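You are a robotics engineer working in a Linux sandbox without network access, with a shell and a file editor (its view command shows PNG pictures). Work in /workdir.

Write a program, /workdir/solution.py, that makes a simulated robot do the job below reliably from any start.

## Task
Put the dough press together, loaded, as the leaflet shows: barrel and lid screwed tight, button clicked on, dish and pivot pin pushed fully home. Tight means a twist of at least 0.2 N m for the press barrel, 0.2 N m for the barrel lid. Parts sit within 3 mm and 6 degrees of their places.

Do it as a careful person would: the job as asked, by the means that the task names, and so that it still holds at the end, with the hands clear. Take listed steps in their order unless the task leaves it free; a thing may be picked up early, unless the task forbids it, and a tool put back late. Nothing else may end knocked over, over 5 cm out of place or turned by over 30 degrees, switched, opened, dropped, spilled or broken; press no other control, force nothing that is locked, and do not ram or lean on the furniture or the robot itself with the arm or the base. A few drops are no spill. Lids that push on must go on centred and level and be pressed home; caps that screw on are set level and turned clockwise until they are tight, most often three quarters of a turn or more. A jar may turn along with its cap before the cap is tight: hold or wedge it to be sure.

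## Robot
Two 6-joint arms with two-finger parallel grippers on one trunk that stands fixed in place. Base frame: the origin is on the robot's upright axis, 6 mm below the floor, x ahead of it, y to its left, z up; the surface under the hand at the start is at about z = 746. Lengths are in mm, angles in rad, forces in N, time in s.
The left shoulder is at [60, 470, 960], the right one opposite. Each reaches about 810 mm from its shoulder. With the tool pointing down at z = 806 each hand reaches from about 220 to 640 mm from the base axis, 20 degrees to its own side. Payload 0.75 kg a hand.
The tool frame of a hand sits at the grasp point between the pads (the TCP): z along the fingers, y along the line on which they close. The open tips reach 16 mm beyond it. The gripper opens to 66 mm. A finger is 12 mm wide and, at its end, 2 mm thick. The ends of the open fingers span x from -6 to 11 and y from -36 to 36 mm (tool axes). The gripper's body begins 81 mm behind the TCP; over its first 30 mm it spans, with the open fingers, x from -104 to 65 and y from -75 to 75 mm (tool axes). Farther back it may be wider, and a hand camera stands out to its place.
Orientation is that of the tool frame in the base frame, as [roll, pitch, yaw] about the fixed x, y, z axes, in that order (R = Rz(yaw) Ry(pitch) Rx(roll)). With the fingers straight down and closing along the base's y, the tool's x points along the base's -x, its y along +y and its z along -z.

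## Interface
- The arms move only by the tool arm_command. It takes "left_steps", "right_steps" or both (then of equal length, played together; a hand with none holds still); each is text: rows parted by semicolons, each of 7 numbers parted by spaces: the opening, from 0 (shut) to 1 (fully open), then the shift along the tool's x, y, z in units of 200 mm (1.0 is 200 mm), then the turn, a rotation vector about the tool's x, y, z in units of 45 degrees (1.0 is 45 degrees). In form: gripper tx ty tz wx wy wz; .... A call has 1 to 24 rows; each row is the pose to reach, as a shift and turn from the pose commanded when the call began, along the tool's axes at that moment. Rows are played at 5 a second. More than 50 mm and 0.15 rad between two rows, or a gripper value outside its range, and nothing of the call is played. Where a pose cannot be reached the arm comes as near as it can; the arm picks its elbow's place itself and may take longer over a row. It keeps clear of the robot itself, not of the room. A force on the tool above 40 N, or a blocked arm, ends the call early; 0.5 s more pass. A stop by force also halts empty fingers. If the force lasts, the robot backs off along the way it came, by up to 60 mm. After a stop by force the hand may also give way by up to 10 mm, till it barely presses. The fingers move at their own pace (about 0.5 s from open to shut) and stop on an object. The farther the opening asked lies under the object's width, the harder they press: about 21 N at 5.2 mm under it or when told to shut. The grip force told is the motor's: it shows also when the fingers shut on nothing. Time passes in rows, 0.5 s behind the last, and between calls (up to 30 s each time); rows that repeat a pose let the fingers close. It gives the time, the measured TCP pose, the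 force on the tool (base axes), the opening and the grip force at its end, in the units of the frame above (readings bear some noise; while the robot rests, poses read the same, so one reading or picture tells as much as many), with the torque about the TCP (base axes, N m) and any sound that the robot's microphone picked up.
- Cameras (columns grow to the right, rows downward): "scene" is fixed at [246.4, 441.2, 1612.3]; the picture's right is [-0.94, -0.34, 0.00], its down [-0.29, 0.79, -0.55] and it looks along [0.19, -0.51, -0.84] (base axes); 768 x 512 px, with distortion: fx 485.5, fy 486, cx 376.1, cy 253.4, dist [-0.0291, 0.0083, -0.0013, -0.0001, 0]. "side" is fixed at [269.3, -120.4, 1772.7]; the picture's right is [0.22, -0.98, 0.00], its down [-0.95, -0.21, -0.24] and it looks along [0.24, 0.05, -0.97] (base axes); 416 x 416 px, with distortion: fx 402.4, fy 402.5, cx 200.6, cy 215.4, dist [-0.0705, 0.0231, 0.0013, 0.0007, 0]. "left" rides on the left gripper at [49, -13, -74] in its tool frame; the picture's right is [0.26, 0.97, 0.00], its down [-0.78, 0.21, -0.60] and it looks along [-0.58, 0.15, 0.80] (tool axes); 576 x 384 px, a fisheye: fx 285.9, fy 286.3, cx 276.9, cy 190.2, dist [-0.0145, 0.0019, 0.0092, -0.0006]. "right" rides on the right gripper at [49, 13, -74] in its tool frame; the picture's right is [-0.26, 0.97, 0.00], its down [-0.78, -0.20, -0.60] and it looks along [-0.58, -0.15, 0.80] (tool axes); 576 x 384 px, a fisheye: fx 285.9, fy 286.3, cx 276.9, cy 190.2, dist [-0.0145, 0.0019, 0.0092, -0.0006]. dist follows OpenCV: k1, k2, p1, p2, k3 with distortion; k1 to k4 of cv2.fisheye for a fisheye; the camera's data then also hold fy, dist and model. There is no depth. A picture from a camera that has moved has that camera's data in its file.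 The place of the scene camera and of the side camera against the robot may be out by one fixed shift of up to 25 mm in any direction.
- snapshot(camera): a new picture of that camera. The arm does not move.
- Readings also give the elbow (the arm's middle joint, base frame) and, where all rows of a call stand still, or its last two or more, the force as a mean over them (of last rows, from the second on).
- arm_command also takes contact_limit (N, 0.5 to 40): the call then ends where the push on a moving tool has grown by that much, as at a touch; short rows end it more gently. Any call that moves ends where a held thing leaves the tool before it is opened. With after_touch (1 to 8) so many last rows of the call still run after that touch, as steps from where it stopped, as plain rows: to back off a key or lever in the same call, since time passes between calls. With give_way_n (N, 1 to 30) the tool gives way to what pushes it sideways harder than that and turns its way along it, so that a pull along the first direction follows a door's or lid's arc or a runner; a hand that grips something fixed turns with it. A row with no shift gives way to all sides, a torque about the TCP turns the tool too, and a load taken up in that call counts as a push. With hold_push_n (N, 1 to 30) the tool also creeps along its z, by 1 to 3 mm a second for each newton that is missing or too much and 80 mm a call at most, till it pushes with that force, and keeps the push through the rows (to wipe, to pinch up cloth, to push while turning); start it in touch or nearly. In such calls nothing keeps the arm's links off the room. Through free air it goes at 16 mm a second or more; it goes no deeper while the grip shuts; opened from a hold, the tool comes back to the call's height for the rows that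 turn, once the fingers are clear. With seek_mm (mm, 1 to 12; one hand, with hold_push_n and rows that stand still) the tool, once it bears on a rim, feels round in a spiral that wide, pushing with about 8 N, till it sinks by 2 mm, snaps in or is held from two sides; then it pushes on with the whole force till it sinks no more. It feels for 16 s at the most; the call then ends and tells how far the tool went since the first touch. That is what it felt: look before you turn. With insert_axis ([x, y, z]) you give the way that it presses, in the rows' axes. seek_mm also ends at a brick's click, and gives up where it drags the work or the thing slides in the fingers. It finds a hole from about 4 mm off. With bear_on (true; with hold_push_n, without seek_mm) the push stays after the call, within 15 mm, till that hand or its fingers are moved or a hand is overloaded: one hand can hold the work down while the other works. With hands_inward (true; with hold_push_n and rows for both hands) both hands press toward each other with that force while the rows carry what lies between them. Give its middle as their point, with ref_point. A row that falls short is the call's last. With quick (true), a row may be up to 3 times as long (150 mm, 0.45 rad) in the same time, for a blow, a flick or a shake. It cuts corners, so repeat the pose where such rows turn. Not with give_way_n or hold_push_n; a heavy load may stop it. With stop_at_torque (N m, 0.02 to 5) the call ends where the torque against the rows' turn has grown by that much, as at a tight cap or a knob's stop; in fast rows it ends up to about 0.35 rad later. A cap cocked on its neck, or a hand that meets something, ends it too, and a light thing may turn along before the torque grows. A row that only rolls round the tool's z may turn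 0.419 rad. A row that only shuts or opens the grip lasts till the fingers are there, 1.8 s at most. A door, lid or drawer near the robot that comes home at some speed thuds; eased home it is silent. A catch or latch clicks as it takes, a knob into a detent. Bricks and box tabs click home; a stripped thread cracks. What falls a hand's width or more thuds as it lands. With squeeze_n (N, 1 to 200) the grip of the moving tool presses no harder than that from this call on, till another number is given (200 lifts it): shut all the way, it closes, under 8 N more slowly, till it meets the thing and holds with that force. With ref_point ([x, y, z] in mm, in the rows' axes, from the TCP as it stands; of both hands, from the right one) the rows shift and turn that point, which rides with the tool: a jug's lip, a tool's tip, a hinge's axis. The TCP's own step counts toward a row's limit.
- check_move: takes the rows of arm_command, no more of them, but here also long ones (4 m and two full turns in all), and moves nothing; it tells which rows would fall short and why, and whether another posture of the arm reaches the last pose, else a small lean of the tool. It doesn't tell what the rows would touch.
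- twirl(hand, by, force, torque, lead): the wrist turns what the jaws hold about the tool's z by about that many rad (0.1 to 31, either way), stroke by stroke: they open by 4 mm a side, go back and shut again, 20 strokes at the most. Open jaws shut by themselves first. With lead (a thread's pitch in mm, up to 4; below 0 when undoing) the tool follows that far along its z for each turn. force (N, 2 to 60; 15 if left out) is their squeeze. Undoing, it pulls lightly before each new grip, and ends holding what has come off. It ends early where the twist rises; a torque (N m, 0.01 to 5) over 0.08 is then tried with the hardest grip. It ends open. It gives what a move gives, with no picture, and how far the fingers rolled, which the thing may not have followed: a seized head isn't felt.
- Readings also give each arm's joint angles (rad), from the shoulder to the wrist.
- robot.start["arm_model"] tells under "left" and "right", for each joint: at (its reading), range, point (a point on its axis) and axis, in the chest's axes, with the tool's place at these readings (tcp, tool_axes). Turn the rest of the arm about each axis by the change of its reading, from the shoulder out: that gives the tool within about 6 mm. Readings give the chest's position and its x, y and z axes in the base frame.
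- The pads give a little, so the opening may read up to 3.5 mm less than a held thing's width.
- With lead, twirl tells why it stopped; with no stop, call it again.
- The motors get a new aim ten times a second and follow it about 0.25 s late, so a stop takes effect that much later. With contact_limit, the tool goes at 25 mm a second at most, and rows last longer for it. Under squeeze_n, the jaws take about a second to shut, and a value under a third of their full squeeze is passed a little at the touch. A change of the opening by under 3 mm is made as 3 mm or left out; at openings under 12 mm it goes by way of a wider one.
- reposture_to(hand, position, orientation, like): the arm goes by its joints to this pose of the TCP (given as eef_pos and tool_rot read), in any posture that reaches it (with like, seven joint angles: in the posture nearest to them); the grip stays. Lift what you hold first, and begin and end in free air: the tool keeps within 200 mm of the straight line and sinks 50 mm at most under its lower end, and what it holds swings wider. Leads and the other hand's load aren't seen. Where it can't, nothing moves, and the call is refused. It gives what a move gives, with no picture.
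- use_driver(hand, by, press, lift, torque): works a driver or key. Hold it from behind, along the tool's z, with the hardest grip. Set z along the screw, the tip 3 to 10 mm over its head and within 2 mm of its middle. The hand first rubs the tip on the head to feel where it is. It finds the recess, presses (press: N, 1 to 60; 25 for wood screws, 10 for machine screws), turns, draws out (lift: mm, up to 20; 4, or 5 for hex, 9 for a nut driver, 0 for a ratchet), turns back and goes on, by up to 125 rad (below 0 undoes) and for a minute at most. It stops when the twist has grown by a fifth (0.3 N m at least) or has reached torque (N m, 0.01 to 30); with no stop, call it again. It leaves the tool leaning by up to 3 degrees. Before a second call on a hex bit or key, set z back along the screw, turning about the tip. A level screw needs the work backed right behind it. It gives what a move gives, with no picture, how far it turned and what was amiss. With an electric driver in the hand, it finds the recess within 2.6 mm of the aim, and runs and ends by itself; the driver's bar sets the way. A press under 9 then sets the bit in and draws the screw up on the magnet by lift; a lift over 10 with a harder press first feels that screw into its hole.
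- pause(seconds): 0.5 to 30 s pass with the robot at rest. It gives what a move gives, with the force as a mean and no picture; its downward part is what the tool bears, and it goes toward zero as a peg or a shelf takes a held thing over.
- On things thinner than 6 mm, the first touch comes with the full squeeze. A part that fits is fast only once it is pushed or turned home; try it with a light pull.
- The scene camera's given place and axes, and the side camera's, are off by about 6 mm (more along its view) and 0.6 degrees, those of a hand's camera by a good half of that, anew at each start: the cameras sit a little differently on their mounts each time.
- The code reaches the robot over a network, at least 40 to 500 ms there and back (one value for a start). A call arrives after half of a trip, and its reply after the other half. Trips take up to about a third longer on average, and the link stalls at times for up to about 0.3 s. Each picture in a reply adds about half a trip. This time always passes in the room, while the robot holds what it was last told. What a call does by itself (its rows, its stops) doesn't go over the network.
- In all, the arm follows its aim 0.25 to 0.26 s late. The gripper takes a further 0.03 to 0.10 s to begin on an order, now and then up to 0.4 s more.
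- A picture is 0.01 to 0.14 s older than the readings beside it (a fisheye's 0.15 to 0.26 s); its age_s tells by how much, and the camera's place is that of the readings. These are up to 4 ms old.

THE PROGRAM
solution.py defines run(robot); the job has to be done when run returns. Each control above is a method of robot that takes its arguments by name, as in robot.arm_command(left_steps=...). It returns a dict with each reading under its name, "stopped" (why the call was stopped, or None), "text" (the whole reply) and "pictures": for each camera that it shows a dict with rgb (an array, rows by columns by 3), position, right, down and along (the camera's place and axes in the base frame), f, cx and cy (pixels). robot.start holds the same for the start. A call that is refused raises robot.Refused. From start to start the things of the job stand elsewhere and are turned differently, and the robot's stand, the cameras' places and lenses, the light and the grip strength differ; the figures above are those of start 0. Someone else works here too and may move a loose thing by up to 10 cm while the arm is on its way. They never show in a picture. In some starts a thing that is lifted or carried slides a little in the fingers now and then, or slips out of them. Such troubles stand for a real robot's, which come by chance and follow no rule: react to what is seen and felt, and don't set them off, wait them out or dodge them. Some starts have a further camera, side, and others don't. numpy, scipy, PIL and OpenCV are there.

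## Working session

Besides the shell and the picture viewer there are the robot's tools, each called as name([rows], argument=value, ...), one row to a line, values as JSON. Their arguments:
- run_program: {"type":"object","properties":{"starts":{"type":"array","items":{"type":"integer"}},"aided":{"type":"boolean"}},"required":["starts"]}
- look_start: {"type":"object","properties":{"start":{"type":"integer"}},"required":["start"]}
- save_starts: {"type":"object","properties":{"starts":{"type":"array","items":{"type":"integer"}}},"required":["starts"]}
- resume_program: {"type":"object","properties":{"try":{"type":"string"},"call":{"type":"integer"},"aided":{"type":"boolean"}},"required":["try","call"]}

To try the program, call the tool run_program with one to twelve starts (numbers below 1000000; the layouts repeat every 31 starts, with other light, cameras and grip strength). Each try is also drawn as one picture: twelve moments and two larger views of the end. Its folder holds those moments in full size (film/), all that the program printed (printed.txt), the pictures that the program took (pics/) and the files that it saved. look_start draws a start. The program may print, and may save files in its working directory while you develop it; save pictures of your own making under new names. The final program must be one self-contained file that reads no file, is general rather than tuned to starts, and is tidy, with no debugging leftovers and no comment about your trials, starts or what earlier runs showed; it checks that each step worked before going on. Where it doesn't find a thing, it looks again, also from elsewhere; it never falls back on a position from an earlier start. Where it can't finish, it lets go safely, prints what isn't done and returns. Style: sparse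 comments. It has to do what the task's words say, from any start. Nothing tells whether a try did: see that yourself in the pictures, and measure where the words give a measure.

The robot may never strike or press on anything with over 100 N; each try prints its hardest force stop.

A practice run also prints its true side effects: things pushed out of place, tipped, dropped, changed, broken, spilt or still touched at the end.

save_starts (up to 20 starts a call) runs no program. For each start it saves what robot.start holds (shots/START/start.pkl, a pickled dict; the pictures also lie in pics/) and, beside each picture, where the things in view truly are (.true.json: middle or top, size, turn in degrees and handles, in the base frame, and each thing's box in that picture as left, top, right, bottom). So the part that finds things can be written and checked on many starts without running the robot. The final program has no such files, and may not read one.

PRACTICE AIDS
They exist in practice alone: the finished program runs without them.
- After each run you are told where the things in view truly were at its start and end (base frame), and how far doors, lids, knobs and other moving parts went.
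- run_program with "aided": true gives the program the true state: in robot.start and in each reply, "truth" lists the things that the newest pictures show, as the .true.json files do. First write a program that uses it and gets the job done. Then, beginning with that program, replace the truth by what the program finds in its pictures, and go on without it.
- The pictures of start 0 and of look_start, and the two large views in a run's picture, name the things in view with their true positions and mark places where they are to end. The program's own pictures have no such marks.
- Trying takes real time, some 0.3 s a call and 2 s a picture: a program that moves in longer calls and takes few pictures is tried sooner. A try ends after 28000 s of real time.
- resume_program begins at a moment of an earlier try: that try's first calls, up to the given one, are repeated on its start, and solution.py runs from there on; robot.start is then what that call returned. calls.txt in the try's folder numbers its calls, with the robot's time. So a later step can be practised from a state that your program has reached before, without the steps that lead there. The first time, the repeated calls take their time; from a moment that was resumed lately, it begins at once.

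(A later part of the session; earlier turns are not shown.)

```bash
cd /workdir && cat src/e_arm.py src/i_sight.py src/ia_survey.py
```

```text
# ---------------------------------------------------------------- one arm

LOWEST = np.array([-3, -1.75, .36, -3, -1.78, -3])
HIGHEST = np.array([3, 1.218, 3, 3, 2.14, 3])
FLANGE = shift(199.7) @ ry(np.pi / 2)
# Rough masses along the arm: the link that carries each, its place there, its weight in N.
WEIGHTS = ((1, (30, 0, 150), 8), (2, (150, 0, 0), 9), (3, (0, 0, 0), 3), (5, (75, 0, 8), 8))
AT_PADS = [(5, (211, 0, 0), 1)]
DEAD_BAND = np.array([2.1, 6.8, 5.8, 2.7, 2.9, 2.7])
SAG, SLACK = np.array([0, -2.53, 0, -13, -7, 0]), np.array([0, -1.8, -5.9, 0, 0, 0])
GIVE = np.array([5.7, 3.7, 3, 12, 12, 0])


def aimed(point, azimuth, tilt, roll=0.):
    """A tool pose that points down, then leans by tilt to point along the azimuth."""
    return frame(rz(azimuth) @ ry(np.pi - tilt) @ rz(roll), point)


class Arm:
    """Joint vectors are in the motors' terms; poses are true ones, as far as calibrated."""

    def __init__(self, robot, side):
        self.robot, self.side, self.sign = robot, side, 1 if side == 'right' else -1
        self.shoulder = np.array([60, -470. * self.sign, 960])
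        self.errors = np.zeros(16)
        self.opening, self.held, self.hold, self.grasp, self.haven = OPEN, None, None, None, None
        self.burden, self.heard, self.stops = 0, '', []
        self.take(robot.start)
        self.order = self.aim = self.q
        self.sense, self.bias, self.free, self.adrift = np.zeros(6), np.zeros((2, 6)), True, True
        self.picture = Picture(robot.start['pictures'][side])
        self.mount = inv(self.links(self.q)[-1]) @ self.picture.pose

    def links(self, q):
        chain = [frame(rz(q[0]), self.shoulder)]
        for step in (ry(q[1]), frame(ry(q[2] - np.pi / 2), (59.55, 0, 300)), frame(rx(q[3]), (300, 0, 0)),
                     ry(q[4]), rx(q[5]), FLANGE):
            chain.append(chain[-1] @ step)
        return chain

    def loads(self, q, weights=WEIGHTS, pull=-UP):
        """The torque of the weights on each joint in N m."""
        chain, (x, y, z), torque = np.array(self.links(q)), pull, np.zeros(6)
        across = chain[range(6), :3, (2, 1, 1, 0, 1, 0)] @ np.array([(0, z, -y), (-z, 0, x), (y, -x, 0)])
        for link, spot, weight in weights:
            torque[:link + 1] += weight / 1000 * ((place(chain[link], spot) - chain[:link + 1, :3, 3]) * across[:link + 1]).sum(1)
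        return torque

    def bend(self, q, errors):
        return .01 * (errors[:6] + np.r_[0, errors[6:10], 0] * self.loads(q))

    def tool(self, q=None, errors=None):
        q, errors = self.q if q is None else q, self.errors if errors is None else errors
        return self.links(q + self.bend(q, errors))[-1] @ twist(errors[10:] * TWIST_UNITS)

    def camera(self, q=None):
        return self.tool(q) @ self.mount

    def inverse(self, poses, flip=1):
        """Joint angles for poses of the ideal arm, elbow up; not numbers beyond its reach."""
        wrist = poses[..., :3, 3] - 199.7 * poses[..., :3, 2] - self.shoulder
        x, y, z = wrist[..., 0], wrist[..., 1], wrist[..., 2]
        upper, offset = np.hypot(59.55, 300), np.arctan2(59.55, 300)
        cosine = (x * x + y * y + z * z - upper ** 2 - 300 ** 2) / (600 * upper)
        elbow, waist = np.arccos(np.where(abs(cosine) < 1, cosine, np.nan)), np.arctan2(y, x)
        pitch = np.arctan2(np.hypot(x, y), z) - np.arctan2(300 * np.sin(elbow), upper + 300 * cosine) - offset
        M = flip * ry(np.pi / 2 - pitch - elbow - offset) @ rz(-waist) @ poses @ ry(-np.pi / 2)
        return np.stack([waist, pitch, elbow + offset, np.arctan2(M[..., 1, 0], -M[..., 2, 0]),
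                         flip * np.arccos(np.clip(flip * M[..., 0, 0], -1, 1)), np.arctan2(M[..., 0, 1], M[..., 0, 2])], -1)

    def solve(self, pose):
        """Joint angles that bring the true tool to the pose; None where that cannot be."""
        q = self.inverse(pose @ inv(twist(self.errors[10:] * TWIST_UNITS)))
        q = q - self.bend(q - .01 * self.errors[:6], self.errors)
        return q if ((q > LOWEST) & (q < HIGHEST)).all() and q[4] > .2 else None

    def reach(self, pose):
        q = self.solve(pose)
        if q is None:
            raise Trouble(f'a pose is beyond the {self.side} arm')
        return q

    def stuck_at(self, tools):
        """How often the arm was stopped near each tool pose."""
        return sum(norm((tools - stop) * [2, 2, 2, 1 / 80], axis=(-2, -1)) < 1 for stop in self.stops)

    def bearing(self, point):
        return np.arctan2(point[1] - self.shoulder[1], point[0] - self.shoulder[0])

    def take(self, reply):
        def reading(name):
            return np.array(reply[f'{self.side}_{name}'], float)

        q = np.delete(reading('joint angles'), 2) * [self.sign, 1, 1, self.sign, 1, self.sign]
        finer = self.inverse(frame(Rotation.from_euler('xyz', reading('tool_rot')).as_matrix(), reading('eef_pos')), np.sign(q[4]))
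        self.q = finer if abs(finer - q).max() < .003 else q
        self.width, self.torque = float(reading('gripper_width')), -reading('moment') @ self.links(q)[-1][:3, 2]
        self.heard += reply.get('heard') or ''
        self.force, self.moment = reading('contact_force'), reading('moment')  #D
        self.reply = reply  #D

    def restart(self, q):
        """Goes to the joint angles by an absolute order, on which the relative rows then build."""
        pose = self.links(q)[-1]
        like = np.insert(q * [self.sign, 1, 1, self.sign, 1, self.sign], 2, 0)
        self.take(self.robot.reposture_to(hand=self.side, position=pose[:3, 3].tolist(), like=like.tolist(),
                                          orientation=Rotation.from_matrix(pose[:3, :3]).as_euler('xyz').tolist()))
        self.order, self.aim, self.sense, self.free, self.adrift = q, self.q, np.zeros(6), True, False

    def recover(self):
        """A stop leaves the standing order unknown; this sets it anew."""
        if self.adrift:
            self.restart(self.q + self.lag(self.q, np.zeros(6)))

    def send(self, orders, **options):
        """Plays joint orders as rows, adding rows in between where they lie too far apart."""
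        rows, last = [], self.order
        for order in orders:
            for count in itertools.count(1):
                poses = [self.links(q)[-1] for q in np.linspace(last, order, count + 1)]
                steps = np.array([untwist(inv(a) @ b) for a, b in zip(poses, poses[1:])])
                if norm(steps[:, :3], axis=1).max() < 47 and norm(steps[:, 3:], axis=1).max() < .145:
                    break
            rows += zip(np.linspace(last, order, count + 1)[1:], poses[1:])
            last = order
        for start in range(0, len(rows), 24):
            part, origin = rows[start:start + 24], inv(self.links(self.order)[-1])
            table = [np.r_[self.opening / OPEN, untwist(origin @ pose) / np.repeat([200, np.pi / 4], 3)] for _, pose in part]
            text = ';'.join(' '.join(f'{value:.6f}' for value in row) for row in table)
            before = self.q  #D
            reply = self.robot.arm_command(**{self.side + '_steps': text}, **options)
            self.take(reply)
            self.order = part[-1][0]
            LOG.append(('move', self.side, before, np.array([o for o, _ in part]), self.q, {k: v for k, v in reply.items() if k != 'pictures'}))  #D
            if reply['stopped'] or 'out of reach' in reply['text']:
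                note('STOP', sound(reply))  #D
                for arm in (self, self.partner):
                    arm.take(reply)
                    arm.order, arm.aim, arm.free, arm.adrift = arm.q, arm.q, True, True
                if not reply['stopped'] or 'force' in reply['stopped']:
                    self.stops.append(self.tool())
                raise Stopped(f'the {self.side} arm stopped: {reply["stopped"] or "out of reach"}')

    def lag(self, q, sense):
        """How far each joint stays behind its order, for the sense in which it last moved."""
        loads, extra = self.loads(q), self.burden * self.loads(q, AT_PADS)
        band = DEAD_BAND + [0, 1.41 * abs(loads[1] + extra[1]), 0, 0, 0, 0]
        learnt = (self.bias[0] * (1 - sense) + self.bias[1] * (1 + sense)) / 2
        return (band * sense + SAG * loads - GIVE * extra + SLACK) / 1000 + learnt

    def follow(self, path, learn=0., push=0 * UP, **options):
        """Runs through joint vectors, leading each joint by its lag and for a push in N; in free air it learns from what is left."""
        orders, last = [], self.q if self.free else self.aim
        for q in path:
            moves = abs(q - last) > np.array([.6, 2, 1.5, 1.5, 1.5, 2]) / 1000
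            self.sense = np.where(moves, np.sign(q - last), self.sense)
            last = np.where(moves, q, last)
            orders.append(np.minimum(q + self.lag(q, self.sense) + GIVE * self.loads(q, AT_PADS, push) / 1000, HIGHEST))
        self.aim, self.free = path[-1], learn > 0
        self.send(orders + orders[-1:], **options)
        share = np.array([self.sense <= 0, self.sense >= 0]) * .7 + .3
        self.bias = np.clip(self.bias + learn * share * np.clip(self.aim - self.q, -.01, .01), -.02, .02)

    def line(self, start, end, pace):
        """Joint vectors along a straight line, pace mm apart; None where it leaves the reach."""
        length = max(norm(end[:3, 3] - start[:3, 3]), 100 * norm(untwist(inv(start) @ end)[3:]))
        path = [self.solve(between(start, end, t)) for t in np.linspace(0, 1, 2 + int(length / pace))[1:]]
        return None if any(q is None for q in path) or abs(np.diff([self.aim] + path, axis=0)).max() > 1 else path

    def glide(self, pose, pace=8, learn=0., push=0 * UP):
        """Goes straight to the pose, and tells by how much the tool misses it."""
        path = self.line(self.tool(self.q if self.free else self.aim), pose, pace)
        if path is None:
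            raise Trouble(f'a pose is beyond the {self.side} arm')
        self.follow(path, learn, push)
        miss = self.tool()[:3, 3] - pose[:3, 3]
        note('glide', self.side, pose[:3, 3], 'miss', miss, deg(untwist(self.tool() @ inv(pose))[3:]), 'F', self.force, self.moment, 'w', self.width, sound(self.reply))  #D
        return miss

    def jab(self, by, rows):
        """Darts by the shift for so many rows, and back."""
        self.follow([self.reach(moved(self.tool(self.aim), by))] * rows + [self.aim])

    def settle(self, pose, pace=4):
        """Glides to a pose in free air, and corrects what is left."""
        for _ in range(3):
            if norm(self.glide(pose, pace, .6)) < 1.8:
                break

    def grip(self, opening, squeeze=200):
        self.opening = opening
        self.send([self.order] * (3 if opening else 5 if squeeze > 30 else 12), squeeze_n=squeeze)
        note('grip', self.side, opening, self.width, self.reply[self.side + '_finger_force'], sound(self.reply))  #D

    def relax(self):
        """Takes back whatever the arm pushes or pulls with."""
        self.aim, self.free, self.burden = self.q, True, 0
        self.send([self.q + self.lag(self.q, self.sense * .6)])
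# ---------------------------------------------------------------- measuring with the hand cameras

def holds_lever_flat(arm):
    return arm.held is LEVER and arm.width > LEVER.width + 1.3


class View:
    """A new picture from an arm's camera."""

    def __init__(self, bench, arm):
        self.bench, self.arm, self.q = bench, arm, arm.q
        self.picture = Picture(bench.robot.snapshot(camera=arm.side)['pictures'][arm.side])
        self.hand = [(finger_solids(arm.width), inv(arm.mount))]
        self.fits = []  #D
        LOG.append(('snap', arm.side, CALLS[0], dict(self.picture.data), arm.q, arm.width, arm.mount, self.camera, self.fits, dict(TRUTH)))  #D

    @property
    def camera(self):
        return self.arm.camera(self.q)

    def blockers(self, without):
        arm, back = self.arm, inv(self.camera)
        held = [(arm.held.shape, inv(arm.mount) @ arm.hold)] if arm.held else []
        return self.hand + held + [(thing.shape, back @ pose) for thing, pose in self.bench.poses(without).items()]

    def find(self, shape, pose, spread, basis=np.eye(4), without=(), wide=True):
        """Fits the shape near a pose; the fit's world is where it was found."""
        guess = Guess(shape, inv(self.camera) @ pose, spread, basis, self.blockers(without))
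        fit = search(self.picture, guess) if wide else Fit(self.picture, guess)
        fit.world = self.camera @ fit.pose
        self.fits.append(record(fit))  #D
        note('  fit', [t.name for t in without][:1], 'score', fit.score, 'n', fit.count, 'moved', fit.world[:3, 3] - pose[:3, 3], deg(untwist(fit.world @ inv(pose))[3:]))  #D
        return fit

    def find_press(self, spread, wide=True):
        """Fits the stand together with what is fitted to it."""
        return self.find(self.bench.press, self.bench.stand, spread, shift(20, 0, 60), [STAND, *{BARREL, LID} & set(self.bench.fitted)], wide)

    def find_held(self, play=.05):
        """Measures how the held thing sits in the fingers; it is taken to have slid only where that fits clearly better."""
        arm, shape = self.arm, self.arm.held.shape
        if arm.held is DOUGH:
            shape = placed(shape, np.diag([1, arm.width / DOUGH.width, 1, 1]))
        if holds_lever_flat(arm):
            shape = placed(shape, rx(np.pi / 2))
        fit = Fit(self.picture, Guess(shape, inv(arm.mount) @ arm.hold, [.05] * 6, inv(arm.hold) @ PAD, self.hand))
        slides = [(sunk, (6, .05, 6, .05, 12, .1)) for sunk in ((0, 14, 28) if arm.held is BARREL else [0])]
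        for sunk, spread in [(0, (2.5, play, 2.5, play, 1, 1))] + slides:
            hold = moved(arm.mount @ fit.pose, -sunk * arm.tool()[2, :3])
            other = search(self.picture, Guess(shape, inv(arm.mount) @ hold, spread, inv(hold) @ PAD, self.hand))
            MERITS.append((fit.merit, other.merit))  #D
            if other.merit > fit.merit + .04:
                fit = other
        change = untwist(inv(PAD) @ arm.mount @ fit.pose @ inv(arm.hold) @ PAD)  #D
        note('  held', arm.held.name, 'score', fit.score, fit.merit, 'n', fit.count, 'moved', change[:3], deg(change[3:]))  #D
        self.fits.append(record(fit))  #D
        if fit.score > .45:
            arm.hold = arm.mount @ fit.pose


def gazing(arm, point, azimuth, tilt, distance, roll=0.):
    """A tool pose from which the camera sees the point beyond the fingertips."""
    tool = aimed((0, 0, 0), arm.bearing(point) + rad(azimuth), rad(tilt), rad(roll))
    return frame(tool, point - place(tool @ arm.mount @ rx(rad(15)), UP * distance))


def view_from(bench, arm, pose, room=20):
    """Takes a picture from the tool pose, if the arm can get there."""
    if arm.stuck_at(pose) or bench.clearance(arm, arm.solve(pose), OPEN, bench.poses(), floor=30) < room:
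        return None
    arm.opening = OPEN
    try:
        bench.travel(arm, pose)
    except Blocked:
        return None
    except Stopped:
        arm.stops.append(pose)
        return None
    return View(bench, arm)


def views_of(bench, point, gazes, arms):
    for arm, gaze in itertools.product(arms, gazes):
        view = view_from(bench, arm, gazing(arm, point, *gaze))
        if view:
            yield view


STAND_GAZES = ((0, 45, 300, 0), (35, 40, 280, 0), (-35, 40, 280, 0), (0, 15, 330, 60), (0, 20, 330, -60),
               (20, 55, 280, -40), (-20, 55, 280, 40), (0, 30, 380, 30), (0, 40, 380, -30))


def measure_stand(bench, arms, count, spread=20):
    """Looks at the stand from several sides; this also calibrates the arm. Gives up after three misses."""
    taken = []
    for view in views_of(bench, place(bench.stand, (25, 0, 70)), STAND_GAZES, arms):
        fit = view.find_press(np.array([1, 1, 1, .25, .25, .4]) * (spread if sum(taken) < 2 else 6))
        taken.append(fit.score > .55 and bench.calibration.update(view.arm, fit))
        note('  calibration', getattr(bench.calibration, 'surprise', 0.), view.arm.errors, bench.calibration.state[32:])  #D
        if sum(taken) == count or len(taken) - sum(taken) == 3:
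            break
    return sum(taken) >= min(count, 3) and taken[-1]


def find_near(view, thing, pose, spread, wide=True):
    """Fits a thing that lies within some spreads of the pose."""
    shapes = {CRADLE: [CRADLE.shape + placed(PIN.shape, IN_CRADLE)], LEVER: [LEVER.shape, placed(LEVER.shape, rx(np.pi / 2))]}
    turning = 25 if thing is DIE else .1 if thing.spins_at(pose) else spread * min(2, 100 / thing.radius)
    fit = max((view.find(shape, pose, (spread, spread, 2, .4, .4, turning), frame(pose.T, 0), [thing] + [PIN] * (thing is CRADLE), wide)
               for shape in shapes.get(thing, [thing.shape])), key=lambda fit: fit.merit)
    fit.world = frame(rz(heading(fit.world @ inv(pose))) @ pose, fit.world[:3, 3])
    return fit
# ---------------------------------------------------------------- finding things on the table

def disc(tint, radius, z):
    return Rim(tint, (radius, radius), radius, z)


# What each thing shows from above as it lies on the table, in the order in which they are sought.
MARKS = {STAND: [Placed(Rim('red', (82.5, 70), 1, 10), shift(22.5, -5))],
         LEAFLET: [Wire('white', (0, -210, 0), (0, 210, 0), (-1, 0, 0)),
                   *(Wire('white', (.36 * z, 210 * side, z), (.36 * z + 12, 210 * side, z), (0, side, 0))
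                     for side in (-1, 1) for z in (5, 16, 50, 100))],
         BARREL: [Rim('gold', (38 + more, 28 + more), 6 + more, 28) for more in (0, 5, 10)], LID: [disc('gold', 29, 12)],
         DOUGH: [disc('green', 23, 25)],
         LEVER: [Placed(Rim('red', (60, 8), 1, 10), shift(36)), Placed(disc('black', 15, 12), shift(-81.5))],
         CRADLE: [Placed(Rim('wood', (30, 25), 1, 4), shift(-2))],
         DISH: [Rim('white', (29, 58), 9, 16), Rim('white', (23, 52), 4, 16, -1)], DIE: [disc('dotted', 19.5, 14)],
         PLUNGER: [disc('white', 24.7, 5)], BUTTON: [disc('black', 15, 8)], PIN: [Placed(disc('black', 11, 10), shift(-17))]}
HEADINGS = rz(rad(np.arange(0, 360, 5)))


class Survey:
    """Edges from several views, laid on level planes over the table, where the things' marks can be matched."""
    PITCH = 2.5
    GRID = np.stack(np.mgrid[150:800:PITCH, -520:580:PITCH, :1], -1)[:, :, 0]

    def __init__(self, views, table, covers=()):
        self.views, self.table, self.fields, self.weights = views, table, {}, []
        for view in views:
            back = inv(view.camera)
            rays = place(back, self.GRID[::4, ::4] + UP * (table + 10))
            blockers = view.hand + [(shape, back @ pose) for shape, pose in covers]
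            shown = view.picture.inside(view.picture.project(rays))
            shown[shown] = ~hidden(rays[shown], blockers, -2)
            self.weights.append(cv2.resize(shown * (350 / norm(rays, axis=-1)) ** 3, self.GRID.shape[1::-1]))

    def field(self, kind, height):
        """The mean outward direction of the tint's edges, as complex numbers."""
        if (kind, height) not in self.fields:
            total, points = 0, self.GRID + UP * (self.table + height)
            for view, weight in zip(self.views, self.weights):
                pixels = view.picture.project(place(inv(view.camera), points)).astype(np.float32)
                tint = cv2.remap(view.picture.tint(kind), pixels, None, cv2.INTER_LINEAR, borderMode=cv2.BORDER_REPLICATE)
                slope = np.stack(np.gradient(cv2.GaussianBlur(tint, (0, 0), 1)), -1) @ [-1, -1j]
                total = total + weight * slope / (abs(slope) + .05)
            self.fields[kind, height] = total / (sum(self.weights) + .3)
        return self.fields[kind, height]

    def match(self, marks):
        total, count = 0, 0
        for mark in marks:
            points, _, away = (np.concatenate(column) for column in zip(*mark.edges(UP, self.PITCH)))
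            cells = (points[:, :2] / self.PITCH).round().astype(int)
            pattern = np.zeros(2 * abs(cells).max(0) + 1, np.complex64)
            np.add.at(pattern, tuple((abs(cells).max(0) - cells).T), away[:, :2] @ [1, -1j])
            total, count = total + fftconvolve(self.field(mark.tint, points[0, 2]), pattern, 'same').real, count + len(points)
        return total / count

    def proposals(self, thing, spins, allowed, count):
        """The likeliest places on the table."""
        scores = np.array([self.match(placed(MARKS[thing], spin)) for spin in spins])
        best = scores.max(0) * allowed
        for _ in range(count):
            i, j = np.unravel_index(best.argmax(), best.shape)
            yield shift(*self.GRID[i, j] + UP * self.table) @ spins[scores[:, i, j].argmax()]
            best[norm(self.GRID - self.GRID[i, j], axis=-1) < 25] = -1

    def judge(self, thing, pose):
        """Fits the thing in the views that show the pose best; gives their joint merit and score, and the pose found."""
        def showing(view):
            seen = inv(view.camera) @ pose
            return Outline(view.picture, thing.shape, seen, view.blockers([thing]), 8).share ** 2 / norm(seen[:3, 3])

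        best, *others = sorted(self.views, key=showing, reverse=True)[:3]
        fits = [find_near(best, thing, pose, 7)]
        fits += [find_near(view, thing, fits[0].world, 2, thing is DIE) for view in others]
        return *np.average([(fit.merit, fit.score) for fit in fits], 0, [1 + len(fit.outline.points) for fit in fits]), fits[0].world


def footprint_gap(thing, pose, points):
    """How far the points lie from the thing, seen from above."""
    planes = ConvexHull(place(pose, thing.points)[:, :2]).equations
    return (points[..., :2] @ planes[:, :2].T + planes[:, 2]).max(-1)


def find_stand(bench):
    """Seeks the stand from high above, wherever it may be."""
    for (x, y, azimuth), arm in itertools.product(((300, 150, 35), (330, 300, 35), (330, 300, 0), (270, 250, 70)), bench.arms):
        bench.travel(arm, aimed((x, -arm.sign * y, bench.table + 295), arm.sign * rad(azimuth), rad(5)))
        view, middle = View(bench, arm), MARKS[STAND][0].at
        fit = max((view.find(bench.press, pose @ middle @ spin @ inv(middle), (10, 10, 15, 3, 3, 5), middle, list(bench.poses()))
                   for pose in Survey([view], bench.table).proposals(STAND, HEADINGS[:36], True, 2) for spin in SPINS[::6]),
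                  key=lambda fit: fit.merit)
        if fit.score > .65 and fit.count > 400:
            return fit.world
    raise Trouble('the stand is not to be seen')


def candidates(bench, survey, thing):
    """Poses in which the thing may lie, away from the things that are known."""
    allowed = np.min([footprint_gap(*each, survey.GRID) for each in bench.poses([SAUCER] * (thing is DOUGH)).items()], 0) > 6
    spins = SPINS[:1] if thing.spins_at(thing.rests[0]) else {LEVER: HEADINGS, PIN: SPINS[::2], CRADLE: SPINS[:6]}.get(thing, HEADINGS[:36:2])
    rests = {CRADLE: SPINS[::6], DOUGH: [ON_SAUCER]}.get(thing, thing.rests[:2])
    return [pose @ rest for pose in survey.proposals(thing, spins, allowed, 4 - len(rests) // 2) for rest in rests]


def look_closely(bench, thing, pose):
    arms = sorted(bench.arms, key=lambda arm: norm(arm.shoulder - pose[:3, 3]))
    gazes = [(azimuth, tilt, distance) for distance in (180, 240) for tilt in (5, 20, 35) for azimuth in (0, -30, 30)]
    for view in itertools.islice(views_of(bench, place(pose, thing.middle), gazes, arms), 2):
        fit = find_near(view, thing, pose, 7)
        if fit.score > .6 and fit.count > 25:
            return fit.world


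def locate(bench, survey, thing):
    """Checks the thing's last known place, else seeks it; a doubtful find gets a closer look."""
    known = bench.loose.pop(thing, bench.loose[CRADLE] @ IN_CRADLE if thing is PIN else None)
    finds = [] if known is None else [survey.judge(thing, known)]
    if not finds or finds[0][1] < .7:
        finds += [survey.judge(thing, pose) for pose in candidates(bench, survey, thing)]
    for merit, score, pose in sorted(finds, key=first, reverse=True)[:4]:
        note('LOCATE', thing.name, pose[:2, 3], 'merit', merit, 'score', score, 'others', np.sort([f[0] for f in finds if norm(f[2] - pose) > 12])[::-1][:2])  #D
        if score < .7:
            pose = look_closely(bench, thing, pose)
        if pose is not None:
            turned = thing is BARREL and known is not None and pose[:3, 2] @ known[:3, 2] < 0
            bench.loose[thing] = pose @ FLIP if turned else pose
            return
    raise Trouble(f'the {thing.name} is not to be seen')


def look_around(bench):
    """Finds every loose thing, each time from other viewpoints, and the part of the table that is known to bear things."""
    views, bench.whim = [], next(bench.whims)
    for arm in sorted(bench.arms, key=lambda arm: -arm.q[0] * arm.sign):
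        for x, y, tilt in ((560, 0, 18), (320, 0, 0), (320, 170, -5), (560, 170, 8), (560, 340, 8), (320, 340, -5)):
            point = np.array([x + bench.whim[0], -arm.sign * (y + bench.whim[1]), bench.table])
            views.append(view_from(bench, arm, gazing(arm, point, -deg(arm.bearing(point)) * y / 400, tilt, 360)))
    survey = Survey([view for view in views if view], bench.table, [(bench.press, bench.stand)])
    if LEAFLET not in bench.loose:
        behind = survey.GRID[..., 0] > max(bench.stand[0, 3] + 40, 480)
        bench.loose[LEAFLET], = survey.proposals(LEAFLET, rz(rad(np.arange(-24, 24, 1.5))), behind, 1)
    for thing in MARKS:
        if thing not in (STAND, LEAFLET, *bench.fitted):
            locate(bench, survey, thing)
        if thing is DOUGH and SAUCER not in bench.loose:
            bench.loose[SAUCER] = bench.loose[DOUGH] @ inv(ON_SAUCER)
    if bench.ground is None:
        bench.ground = ground_of(bench)


def ground_of(bench):
    axes = rz(heading(bench.loose[LEAFLET]))
    points = np.concatenate([place(inv(axes) @ pose, thing.points) for thing, pose in bench.poses().items()])
    return Placed(Box('none', *zip(points.min(0)[:2], points.max(0)[:2]), (-9999, 9999)), axes)
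```

```bash
cd /workdir && cat src/g_parts.py; cat tools/pr.py tools/show.py | head -70; cat dev/t_run.py
```

```text
# ---------------------------------------------------------------- the things

def pinches(point, azimuths, tilts, depth=0):
    """Grasps with the pads at the point, or depth mm past it, as the tool's poses in the part's frame."""
    return [aimed(point, rad(azimuth), rad(tilt)) @ shift(z=depth) @ inv(PAD) for azimuth in azimuths for tilt in tilts]


class Thing:
    """rests are its poses on the table, the usual one first; twins are the turns that leave it the same.

    It can be lifted by its grasps, and slid by its drags.
    """

    def __init__(self, name, shape, rests=(np.eye(4),), twins=(np.eye(4),), width=0., grasps=(), drags=(), squeeze=200, weight=0):
        self.name, self.shape, self.rests, self.twins, self.weight = name, shape, rests, twins, weight
        self.width, self.grasps, self.drags, self.squeeze, self.opening = width, grasps, drags, squeeze, min(OPEN, width + 18)
        eyes = np.array([(1, 1, 1), (-1, -1, 1), (1, -1, -1), (-1, 1, -1)]) * 900.
        points = np.concatenate([edge[0] for solid in shape for eye in eyes for edge in solid.edges(eye, 12)])
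        self.points = points[np.unique((points / 4).round(), axis=0, return_index=True)[1]]
        self.middle = (points.min(0) + points.max(0)) / 2
        self.radius = norm(points - self.middle, axis=1).max()

    def gap(self, pose, points, limit=60.):
        local = (points - pose[:3, 3]) @ pose[:3, :3]
        local = local[norm(local - self.middle, axis=1) < self.radius + limit]
        return min(limit, *(solid.gap(local).min() for solid in self.shape)) if len(local) else limit

    def fills(self, width):
        return -(10 if self.squeeze < 10 else 5) < width - self.width < 4

    def spins_at(self, pose):
        return self.twins is SPINS and abs(pose[2, 2]) > .9


FLIP = rx(np.pi)
SPINS = rz(rad(np.arange(0, 360, 15)))
TILTS = (0, 12, 22, 32, 42, 50, -15, -30)

# The stand's origin lies on the table under the ring, with the column towards +x.
PIVOT = shift(72.3, 0, 193.5)
STAND = Thing('stand', [
    Box('red', (-60, 105), (-75, 65), (3.7, 13), 1), Box('red', (56.8, 89.8), (-12.95, 12.95), (13, 175.4), 1),
    Box('red', (58.5, 90.1), (7, 13.4), (175.4, 205.8)), Box('red', (58.5, 90.1), (-7, -13.4), (175.4, 205.8)),
    Box('red', (81, 91.3), (-7, 7), (175.4, 204.2)), Box('red', (30, 56.8), (-10.9, 10.9), (44.7, 61)),
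    Tube('red', 32, (50.3, 61.2), 20), Tube('steel', 24.35, (61.2, 69.1), 19.75),
    Box('red', (-34, -31), (-71, 42), (13, 16.5)), Box('red', (31, 34), (-71, 42), (13, 16.5)),
    Box('red', (-31, 31), (36.8, 42.3), (13, 21.5)),
    *(Placed(Holes(3.7), PIVOT @ shift(y=-13.4 * side) @ rx(side * np.pi / 2)) for side in (-1, 1))])

DISH_RIMS = [Rim('white', (27.6, 56.6), 7.9, 17, 1, 0), Rim('white', (24.9, 53.9), 5.2, 17, -1, 0),
             Rim('grey', (26.3, 55.3), 6.9, 1, 1, -1)]
DISH = Thing('dish', DISH_RIMS + [Hull(np.concatenate([edge[0] for rim in DISH_RIMS[::2] for edge in rim.edges(None, 6)]))],
             twins=SPINS[::12], width=55, grasps=pinches((0, -40, 11), (90, 270), (0, 12, 22, 32, -15, -30)))
DIE = Thing('die', [Tube('grey', 23.8, (3.8, 14.4), bevel=.6), Tube('grey', 19, (0, 3.8)),
                    Placed(Holes(1.15, np.concatenate([circle(max(1, 6 * i), 5.75 * i) for i in range(4)])), shift(z=14.4))],
            twins=SPINS, width=47.6, grasps=pinches((0, 0, 12), [0], TILTS), weight=.7)
BARREL_GRASPS = pinches((0, 0, 9), [0], (-35, -45, -55, -65, 35, 45, 55), 12)
BARREL = Thing('barrel', [Tube('gold', 28.45, (-38, 38), 25.1, .5)],
               [shift(z=28.7) @ ry(np.pi / 2), shift(z=38), shift(z=38) @ FLIP], SPINS, 57,
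               BARREL_GRASPS + [FLIP @ grasp for grasp in BARREL_GRASPS],
               [end @ rz(rad(roll)) @ grasp for end, roll, z in itertools.product((np.eye(4), FLIP), (0, 5, 10), (-29, 0, 29))
                for grasp in pinches((0, 0, z), [0], range(-140, -30, 10), -3.5)], weight=3.7)
DOUGH = Thing('dough', [Tube('green', 21.7, (4.5, 36.2)), Tube('green', 17.6, (40, 40.2)), Tube('green', 17.6, (0, .2))],
              twins=SPINS, width=43.4, grasps=pinches((0, 0, 33), [0], TILTS), squeeze=4)
PLUNGER = Thing('plunger', [Tube('white', 24.7, (0, 7.2), bevel=.6), Tube('grey', 6, (7.2, 57), bevel=1.5)],
                twins=SPINS, width=12, grasps=pinches((0, 0, 36), [0], TILTS))
LID = Thing('lid', [Tube('gold', 28.8, (5.2, 19), 6.6, 1), Tube('gold', 24, (0, 5.2), 6.6)],
            twins=SPINS, width=57.2, grasps=pinches((0, 0, 14), [0], TILTS), weight=2)
BUTTON = Thing('button', [Tube('black', 13.85, (0, 16.3), bevel=.8)],
               twins=SPINS, width=27.7, grasps=pinches((0, 0, 10), [0], TILTS))
LEVER_HOLE = shift(88.2)
LEVER = Thing('lever', [Box('red', (-24.2, 96.2), (-6.1, 6.1), (-7.85, 7.85), .6), Ball('black', 13.95, (-81.5, 0, 0)),
                        Placed(Tube('grey', 5.5, (-69, -24.2)), ry(np.pi / 2)),
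                        *(Placed(Holes(3.45), LEVER_HOLE @ shift(y=-6.1 * side) @ rx(side * np.pi / 2)) for side in (-1, 1))],
              [shift(z=11) @ ry(rad(2.2))], width=12.2, grasps=pinches((12, 0, 1), (0, 180), TILTS + (-42,)),
              drags=[rx(rad(roll)) @ grasp for roll in (0, -13, 13, -24, 24) for x in (-15, 50, 86)
                     for grasp in pinches((x, 0, 2 + abs(roll) / 6), (0, 180), TILTS[:6])], weight=2.3)
PIN = Thing('pin', placed([Tube('black', 9.75, (-25.5, -8.4), bevel=.8), Tube('grey', 3, (-8.4, 25.6), bevel=1)], ry(np.pi / 2)),
            [shift(z=9.75)], rx(rad([0, -12, 12, -24, 24])), 19.5, pinches((-17, 0, 0), (0, 180), TILTS))
CRADLE = Thing('cradle', [Box('wood', (-32.4, 27.8), (-25.2, 25.2), (0, 3)),
                          *(Box('wood', (7.9, 21.7), (3.4 * side, 25.2 * side), (3, 15.4)) for side in (-1, 1))])
IN_CRADLE, ON_SAUCER = shift(z=14.4), shift(z=5)
SAUCER = Thing('saucer', [Tube('white', 45, (9, 13), 36), Tube('white', 36, (0, 5))])
LEAFLET = Thing('leaflet', [Placed(Box('white', (0, 3), (-210, 210), (0, 280)), ry(rad(20)))])
LANE = Thing('dish lane', [Box('none', (-30, 30), (-160, -75), (0, 20))])
COLUMN = Thing('column', STAND.shape[1:5])
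FINGERS = Thing('fingers', [Tube('none', 30, (-60, -50)), Tube('none', 14, (6, 16))])
HAND = Thing('hand', [Box('none', *ends) for ends in PALM] + finger_solids(30))
"""pr.py RUN step : compact glide/TRUE table"""
import sys,re
t=open(f'/workdir/runs/{sys.argv[1]}/out.txt').read()
i=t.index('===== the '+sys.argv[2]); j=t.find('=====',i+8); lo,hi=(int(v) for v in (sys.argv[3:5] or (0,99999)))
out=[]
for l in t[i:j].split('\n')[1:]:
    if not l or not l.split()[0].isdigit() or not lo<=int(l.split()[0])<=hi: continue
    l=re.sub(r'-?\d+\.\d*',lambda m:f'{float(m[0]):.1f}'.removesuffix('.0') if 'score' not in l else m[0],l); l=re.sub(r' +',' ',l).replace('[ ','[').replace(' ]',']')
    m=re.match(r'(\d+) glide (\w)\w+ (\[.*?\]) miss (\[.*?\]) \[.*?\] F (\[.*?\]) \[.*?\] w (\S+) ?(.*)',l)
    if m: l=f'{m[1]}{m[2]} {m[3]} m{m[4]} F{m[5]} {m[7]}'
    if ' TRUE ' in l: out[-1]+=' T:'+l.split(' TRUE ')[1]
    else: out.append(l[:150])
print('\n'.join(out))
"""show.py RUN call[,call..] [crop x0 y0 x1 y1 | auto] : snapshots with their fits -> v/m.png"""
import sys,pickle,glob,cv2,numpy as np,os
sys.path.insert(0,'/workdir/tools'); from mont import mont
def load(run): return [l for l in pickle.load(open(sorted(glob.glob(f'/workdir/runs/{run}'))[-1]+'/log.pkl','rb')) if l[0]=='snap']
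def rgb(l): return cv2.imdecode(np.frombuffer(l[3]['rgb'],np.uint8),1)
def pic(l,sc=1.,box=None,dots=True):
    im=cv2.resize((255*(rgb(l)[:,:,::-1]/255.)**.75).astype(np.uint8),None,fx=sc,fy=sc,interpolation=cv2.INTER_CUBIC)
    for f in l[8] if dots else []:
        for u,c,g in zip(f['pixels'],f['crease'],f['good']):
            cv2.circle(im,tuple(int(v) for v in (u+.5)*sc*16-8),14,((0,255,0) if not c else (255,255,0)) if g else (255,0,255),-1,cv2.LINE_AA,4)
    im=im[::-1,::-1]
    if box: b=(np.array(box)*sc).astype(int); im=im[b[1]:b[3],b[0]:b[2]]
    return im.copy()
if __name__=='__main__':
    ims,labs=[],[]; box=[int(v) for v in os.environ['BOX'].split(',')] if 'BOX' in os.environ else None
    for a in sys.argv[1:]:
        run,_,calls=a.partition(':'); S=load(run)
        if not calls: print(run,' '.join(f'{l[2]}{l[1][0]}{len(l[8])}' for l in S)); continue
        for c in calls.split(','):
            l=min(S,key=lambda l:abs(l[2]-int(c))); ims.append(pic(l,float(os.environ.get('SC',1)),box,'RAW' not in os.environ)); labs.append(f'{run[-8:]} {l[2]} {l[1]}')
    if ims: mont(ims,int(os.environ.get('COLS',min(len(ims),max(1,1500//ims[0].shape[1])))),'/workdir/v/m.png',1.,labs)
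import glob as _g
_run, _attempt, _Bench = run, attempt, Bench


def attempt(bench, step, *more):
    _attempt(bench, step, *more)
    bench.left.send([bench.left.order])
    names = lambda d: {t.name: p for t, p in d.items()}
    arms = [{k: v for k, v in vars(a).items() if k not in ('robot', 'reply', 'partner', 'held', 'picture')} for a in bench.arms]
    rest = {k: v for k, v in vars(bench).items() if k not in ('robot', 'arms', 'left', 'right', 'loose', 'fitted', 'calibration')}
    t = bench.left.reply['t']
    pickle.dump(dict(step=step.__name__, calls=CALLS[0], key=np.r_[bench.left.q, bench.right.q], t=t, arms=arms, loose=names(bench.loose), fitted=names(bench.fitted), rest=rest,
                     state=bench.calibration.state, cov=bench.calibration.covariance) | dict(rest=rest | dict(ground=(bench.ground.solid.ends, bench.ground.at))), open(f'cp_{CALLS[0]}_{step.__name__}.pkl', 'wb'))
    note('CHECKPOINT', step.__name__, t, 'cpu', time.process_time()); save_log()


def run(robot):
    global Bench, wake
    robot = Counting(robot)
    if robot.start['t'] > 1:
        robot.start.setdefault('pictures', {})
        for s in ('left', 'right'):
            robot.start['pictures'][s] = pickle.load(open('/workdir/shots/0/start.pkl', 'rb'))['pictures'][s]
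        bench = _Bench(robot); key = np.r_[bench.left.q, bench.right.q]
        cp = min((pickle.load(open(f, 'rb')) for f in _g.glob('/workdir/runs/*/cp_*.pkl') if open(f, 'rb').read(1)), key=lambda c: 100 * abs(c['key'] - key).max() + abs(c['t'] - robot.start['t']))
        note('RESUME', cp['step'], cp['t'], robot.start['t'], abs(cp['key'] - key).max() * 1000)
        by = {t.name: t for t in NAMES}; CALLS[0] = cp['calls']
        for a, d in zip(bench.arms, cp['arms']):
            vars(a).update(d); a.adrift = True
        cp['rest'].pop('either_end', 0); vars(bench).update(cp['rest']); bench.ground = Placed(Box('none', *bench.ground[0].T), bench.ground[1])
        bench.loose, bench.fitted = ({by[k]: v for k, v in cp[w].items()} for w in ('loose', 'fitted'))
        bench.calibration.state, bench.calibration.covariance = cp['state'], cp['cov']
        Bench, wake = lambda robot: bench, lambda bench: None
        for name in list(STEPS):
            if STEPS.pop(name).__name__ == cp['step']: break
    try:
        _run(robot)
    except Exception as e:
        import traceback; note(traceback.format_exc()); print('FAILED', repr(e))
    if TRUTH:
        robot.snapshot(camera='scene'); note('FINAL'); tell(STAND, *SEATS)
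    save_log()
```

```bash
cd /workdir && python3 tools/pr.py 056_start84 pin 575 612 | cut -c1-170; python3 tools/pr.py 056_start84 lever 560 576 | cut -c1-170; python3 tools/show.py 056_start84 | tr ' ' '\n' | awk '$1+0>570 && $1+0<612' | tr '\n' ' '
```

```text
575 FETCH pin right tilt -12 cost 0.6 seat 0.2 0.2
576 travel right [360.8 -175.2 809.1] q [0.9 0.5 1.8 -0.3 0.9 1.7] vias 0 miss [0.8 1.4 -0.3] w 66.1 
577 fit ['pin'] score 0.77 n 55 moved [1.45 2.26 0.87] [0.02 0.03 -2.47]
578r [362.7 -172.5 803.9] m[-0.1 -1.2 -0.4] F[-4.5 -5.2 1.7] 
579r [362.7 -172.5 772.9] m[0.5 -0.6 0.8] F[1.3 1.6 2.8] 
580r [362.7 -172.5 764.9] m[0.1 0.3 0] F[-4 -5.7 2.1] 
581 grip right 0 18.3 28.8 
582r [362.7 -172.5 809.9] m[0 0 0] F[-0.7 -0.7 -5.2] 
583 held pin score 0.65 0.43 n 55 moved [-0.28 -0.07 -0.8] [0.04 0.87 1.18]
584 travel right [366.2 -60.2 962.8] q [1 0.4 1.3 -0.1 1.2 0.3] vias 0 miss [0.3 -0.3 -0.6] w 18.3 
585r [371.9 -56.1 942.8] m[-1.4 1.6 -0.8] F[0 1.3 2.4] 
586 held pin score 0.65 0.42 n 57 moved [0. -0.01 0.] [0. 0. 0.]
586 fit ['stand'] score 0.76 n 323 moved [0.6 -0.91 1.18] [-0.18 -0.29 0.71]
587r [376.6 -53.5 944.3] m[-0.3 0.1 -0.8] F[-6.3 -8.5 -1.5] 
588 held pin score 0.57 0.39 n 48 moved [0. -0.01 0.] [0. 0. 0.]
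588 fit ['stand'] score 0.80 n 332 moved [0.83 -1.38 1.08] [-0.22 -0.29 0.71]
589r [380.9 -50.8 944.2] m[-1 -0.4 -0.5] F[-6.2 -7.4 -2.6] 
590r [382.5 -49.6 944.2] m[0.6 0.4 0.5] F[-6.9 -8.8 -2.5]  T:pin [71.8 -41 195] yaw -1 tilt 88 [181 208]
591r [386.4 -46.2 944.3] m[1.1 -0.9 1] F[-13.6 -14.9 -0.6] 
591 feed 30.4 [0.8 -1.1 1] [0 0 0] T:pin [70.9 -39 196] yaw -2 tilt 88 [183 209]
592r [390.4 -43.3 944.3] m[0.6 -1.1 1.9] F[-13.2 -14.4 -1.1] 
592 feed 26.1 [0.8 -1.2 2] [0 0 0] T:pin [67.4 -38.7 196] yaw -5 tilt 88 [183 209]
593r [393.9 -40.8 944.3] m[2.1 -1.6 1.3] F[-11.5 -15.3 -1.2] 
593 feed 20.7 [1.6 -2.2 1.4] [0 0 0] T:pin [67.5 -38.8 196] yaw -6 tilt 88 [183 209]
594r [398.2 -37.6 944.3] m[3.6 -2.8 -0.9] F[-11.9 -14.4 -3.3] 
594 feed 15 [2.8 -3.8 -0.9] [0 0 0] T:pin [68.3 -35.3 194] yaw -8 tilt 88 [180 207]
595r [402.8 -34.2 944.3] m[2.9 -3.5 -1.2] F[-11.4 -15 -3.7] 
595 feed 10.2 [2.8 -3.9 -1.2] [0 0 0] T:pin [68.9 -30.4 193] yaw -8 tilt 88 [180 206]
596r [406.7 -31.4 944.3] m[3.5 -3.2 -1.4] F[-10.7 -14.3 -3.1] 
596 feed 4.8 [2.9 -3.9 -1.4] [0 0 0] T:pin [69.5 -25.4 193] yaw -7 tilt 88 [180 206]
597r [411.1 -28.2 944.3] m[3.2 -3.2 -1.1] F[-11.8 -17 -3.1] 
597 feed -0.4 [2.7 -3.7 -1.2] [0 0 0] T:pin [70.2 -20.4 193] yaw -7 tilt 88 [180 206]
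598r [413.1 -26.7 944.3] m[5.8 -2.4 -1.2] F[-14.2 -16.6 -3.9] 
600 grip right 37.5 37.1 0.1 
601r [402.8 -41 963.1] m[0.2 -0.8 0.7] F[7.4 11.2 0]  T:pin [70.6 -17.7 193] yaw -8 tilt 88 [180 206]
602 travel right [397.4 -39 1045.2] q [0.9 0.8 0.4 -0.1 1.9 0] vias 0 miss [-0.2 -0.8 -0.7] w 66.1 
603 fit ['stand'] score 0.74 n 287 moved [9.61 -0.8 -1.04] [-0.33 -0.29 9.31]
603 fit ['pin'] score 0.16 n 8 moved [-8.58 -8.25 -0.18] [0.02 -0.02 -0.04]
604 travel right [387.8 -34.2 1034.7] q [1 0.5 1 -0.2 1.4 0.5] vias 0 miss [0.2 0.2 0] w 66.1 
605 fit ['stand'] score 0.78 n 222 moved [2.12 0.96 -0.81] [0.01 -0.14 0.35]
605 fit ['pin'] score 0.09 n 4 moved [-7.32 -7.33 -0.25] [0.16 -0.16 -0.05]
606 travel right [400.1 -50.1 1034.7] q [0.9 0.4 1.1 -0.1 1.3 0] vias 0 miss [-0.5 -0.4 -0.2] w 66.1 
607 fit ['stand'] score 0.84 n 268 moved [0.42 0.38 0.11] [-0.04 -0.14 -0.44]
607 fit ['pin'] score 0.15 n 7 moved [-7.69 -7.54 -0.21] [0.06 -0.06 0.04]
607 SEEN pin [-0.3 -11.9 -0.2] [0 -0 -0] 0.2 T:pin [70.6 -17.7 193] yaw -8 tilt 88 [180 206] T:stand [396.6 39.5 738] -45 tilt 0
607 TROUBLE Trouble('the pin is not in its place') push_pin_home>offset_seen>inspect>unfit
608l [380 440 968.7] m[-0.4 0.3 1.3] F[7.5 -1.4 1.2] 
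609r [400.1 -50.1 1034.7] m[0 -0.9 -0.3] F[-5.8 -6.1 -3.3] 
610 travel right [380 -440 968.4] q [0.1 -0.2 2.1 -0.1 1.1 0.1] vias 0 miss [1 -0.4 0.5] w 66.1 
611 travel left [256 61 918.4] q [-1.4 0.2 1.9 0.9 0.8 -1.6] vias 1 miss [-0.8 -0.1 0.5] w 66.1 
612 fit ['stand'] score 0.87 n 546 moved [1.01 -1.13 0.43] [0.11 0.16 0.64]
612 calibration 4.2 [1.2 0.3 0.6 -0.1 2 -2.2 -0 -0 -0.8 -0.5 -0 0.6 -0.7 -0.1 0.1 -0] [394.6 42.8 738.5 -77]
560l [370.3 61.7 951.2] m[-0.7 0.5 -0.1] F[-9.3 12.2 -2.3] 
560 feed 21.7 [-0.3 -0.2 -0.6] [0 0 0] T:lever [-37.2 -0.2 200] yaw 0 tilt 0 [185 214]
561l [372.4 58.8 951.2] m[0.3 0.2 0.2] F[-6.3 7 -2.6] 
561 feed 17.1 [0.1 0.1 -0.1] [0 0 0] T:lever [-32.4 1.1 200] yaw 0 tilt 0 [185 214]
562l [375.2 55.1 951.2] m[0.9 -0.3 0.5] F[-6.8 7.8 -2.9] 
562 feed 11.9 [0.2 0.1 0.5] [0 0 0] T:lever [-27.4 1 200] yaw 0 tilt 0 [185 214]
563l [378.3 51 951.2] m[0.9 -0.4 0.2] F[-7.3 7.7 -3.9] 
563 feed 6.6 [0.1 0.1 0.3] [0 0 0] T:lever [-21.6 0.3 199] yaw 0 tilt 0 [185 214]
564l [381.5 46.7 951.2] m[0.7 0 0.3] F[-6.2 8 -3.7] 
564 feed 1.6 [0.2 0.2 0.2] [0 0 0] T:lever [-16.6 0.2 199] yaw 0 tilt 0 [185 214]
565l [384.6 42.6 949.2] m[-0.8 1.8 1.1] F[-11.4 14.8 -1.5]  T:lever [-14.4 -0.3 199] yaw 0 tilt 0 [184 213]
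566l [385.2 41.9 947.2] m[-0.3 1.5 2.8] F[-6 7.1 2.6]  T:lever [-14.4 -0.3 198] yaw 0 tilt 1 [183 213]
567l [385.2 41.9 945.2] m[-0.1 1.1 0.8] F[-1.3 1.4 3.4]  T:lever [-14.4 -0.3 194] yaw 0 tilt 1 [179 209]
568l [384.6 42.6 942.2] m[0.5 0.4 2.5] F[-1.2 1.6 6.5]  T:lever [-14.4 -0.3 193] yaw 0 tilt 1 [178 208]
570 grip left 30.2 30.4 0 
571l [385.1 43.1 989.7] m[1.2 0.2 0.7] F[-0.2 -0.1 -4.4]  T:lever [-14.4 -0.3 192] yaw 0 tilt 1 [177 208]
572 travel left [380 440 968.7] q [-0.1 -0.2 2.1 0 1 -0.1] vias 0 miss [-0.2 -0.5 1.3] w 30.4 
573 travel right [290 -3.7 989.2] q [1.3 0.2 1.8 -1 0.6 1.2] vias 0 miss [0.5 -1.4 -1] w 66.1 
574 fit ['stand'] score 0.89 n 180 moved [3.63 -0.94 -1.56] [-0.06 0.41 -1.12]
574 fit ['lever'] score 0.88 n 141 moved [-1.15 0.62 -2.66] [-1.23 -0.94 0.86]
574 SEEN lever [-1.2 -0.5 -2.6] [0 -1.6 0.8] 0.9 T:lever [-14.4 -0.3 192] yaw 0 tilt 1 [177 208] T:stand [386.1 38.8 738] -52 tilt 0
575 CHECKPOINT lay_lever_in 1173.3 cpu 71
575 
574r2 577r1 583r1 586r2 588r2 603r2 605r2 607r2 
```

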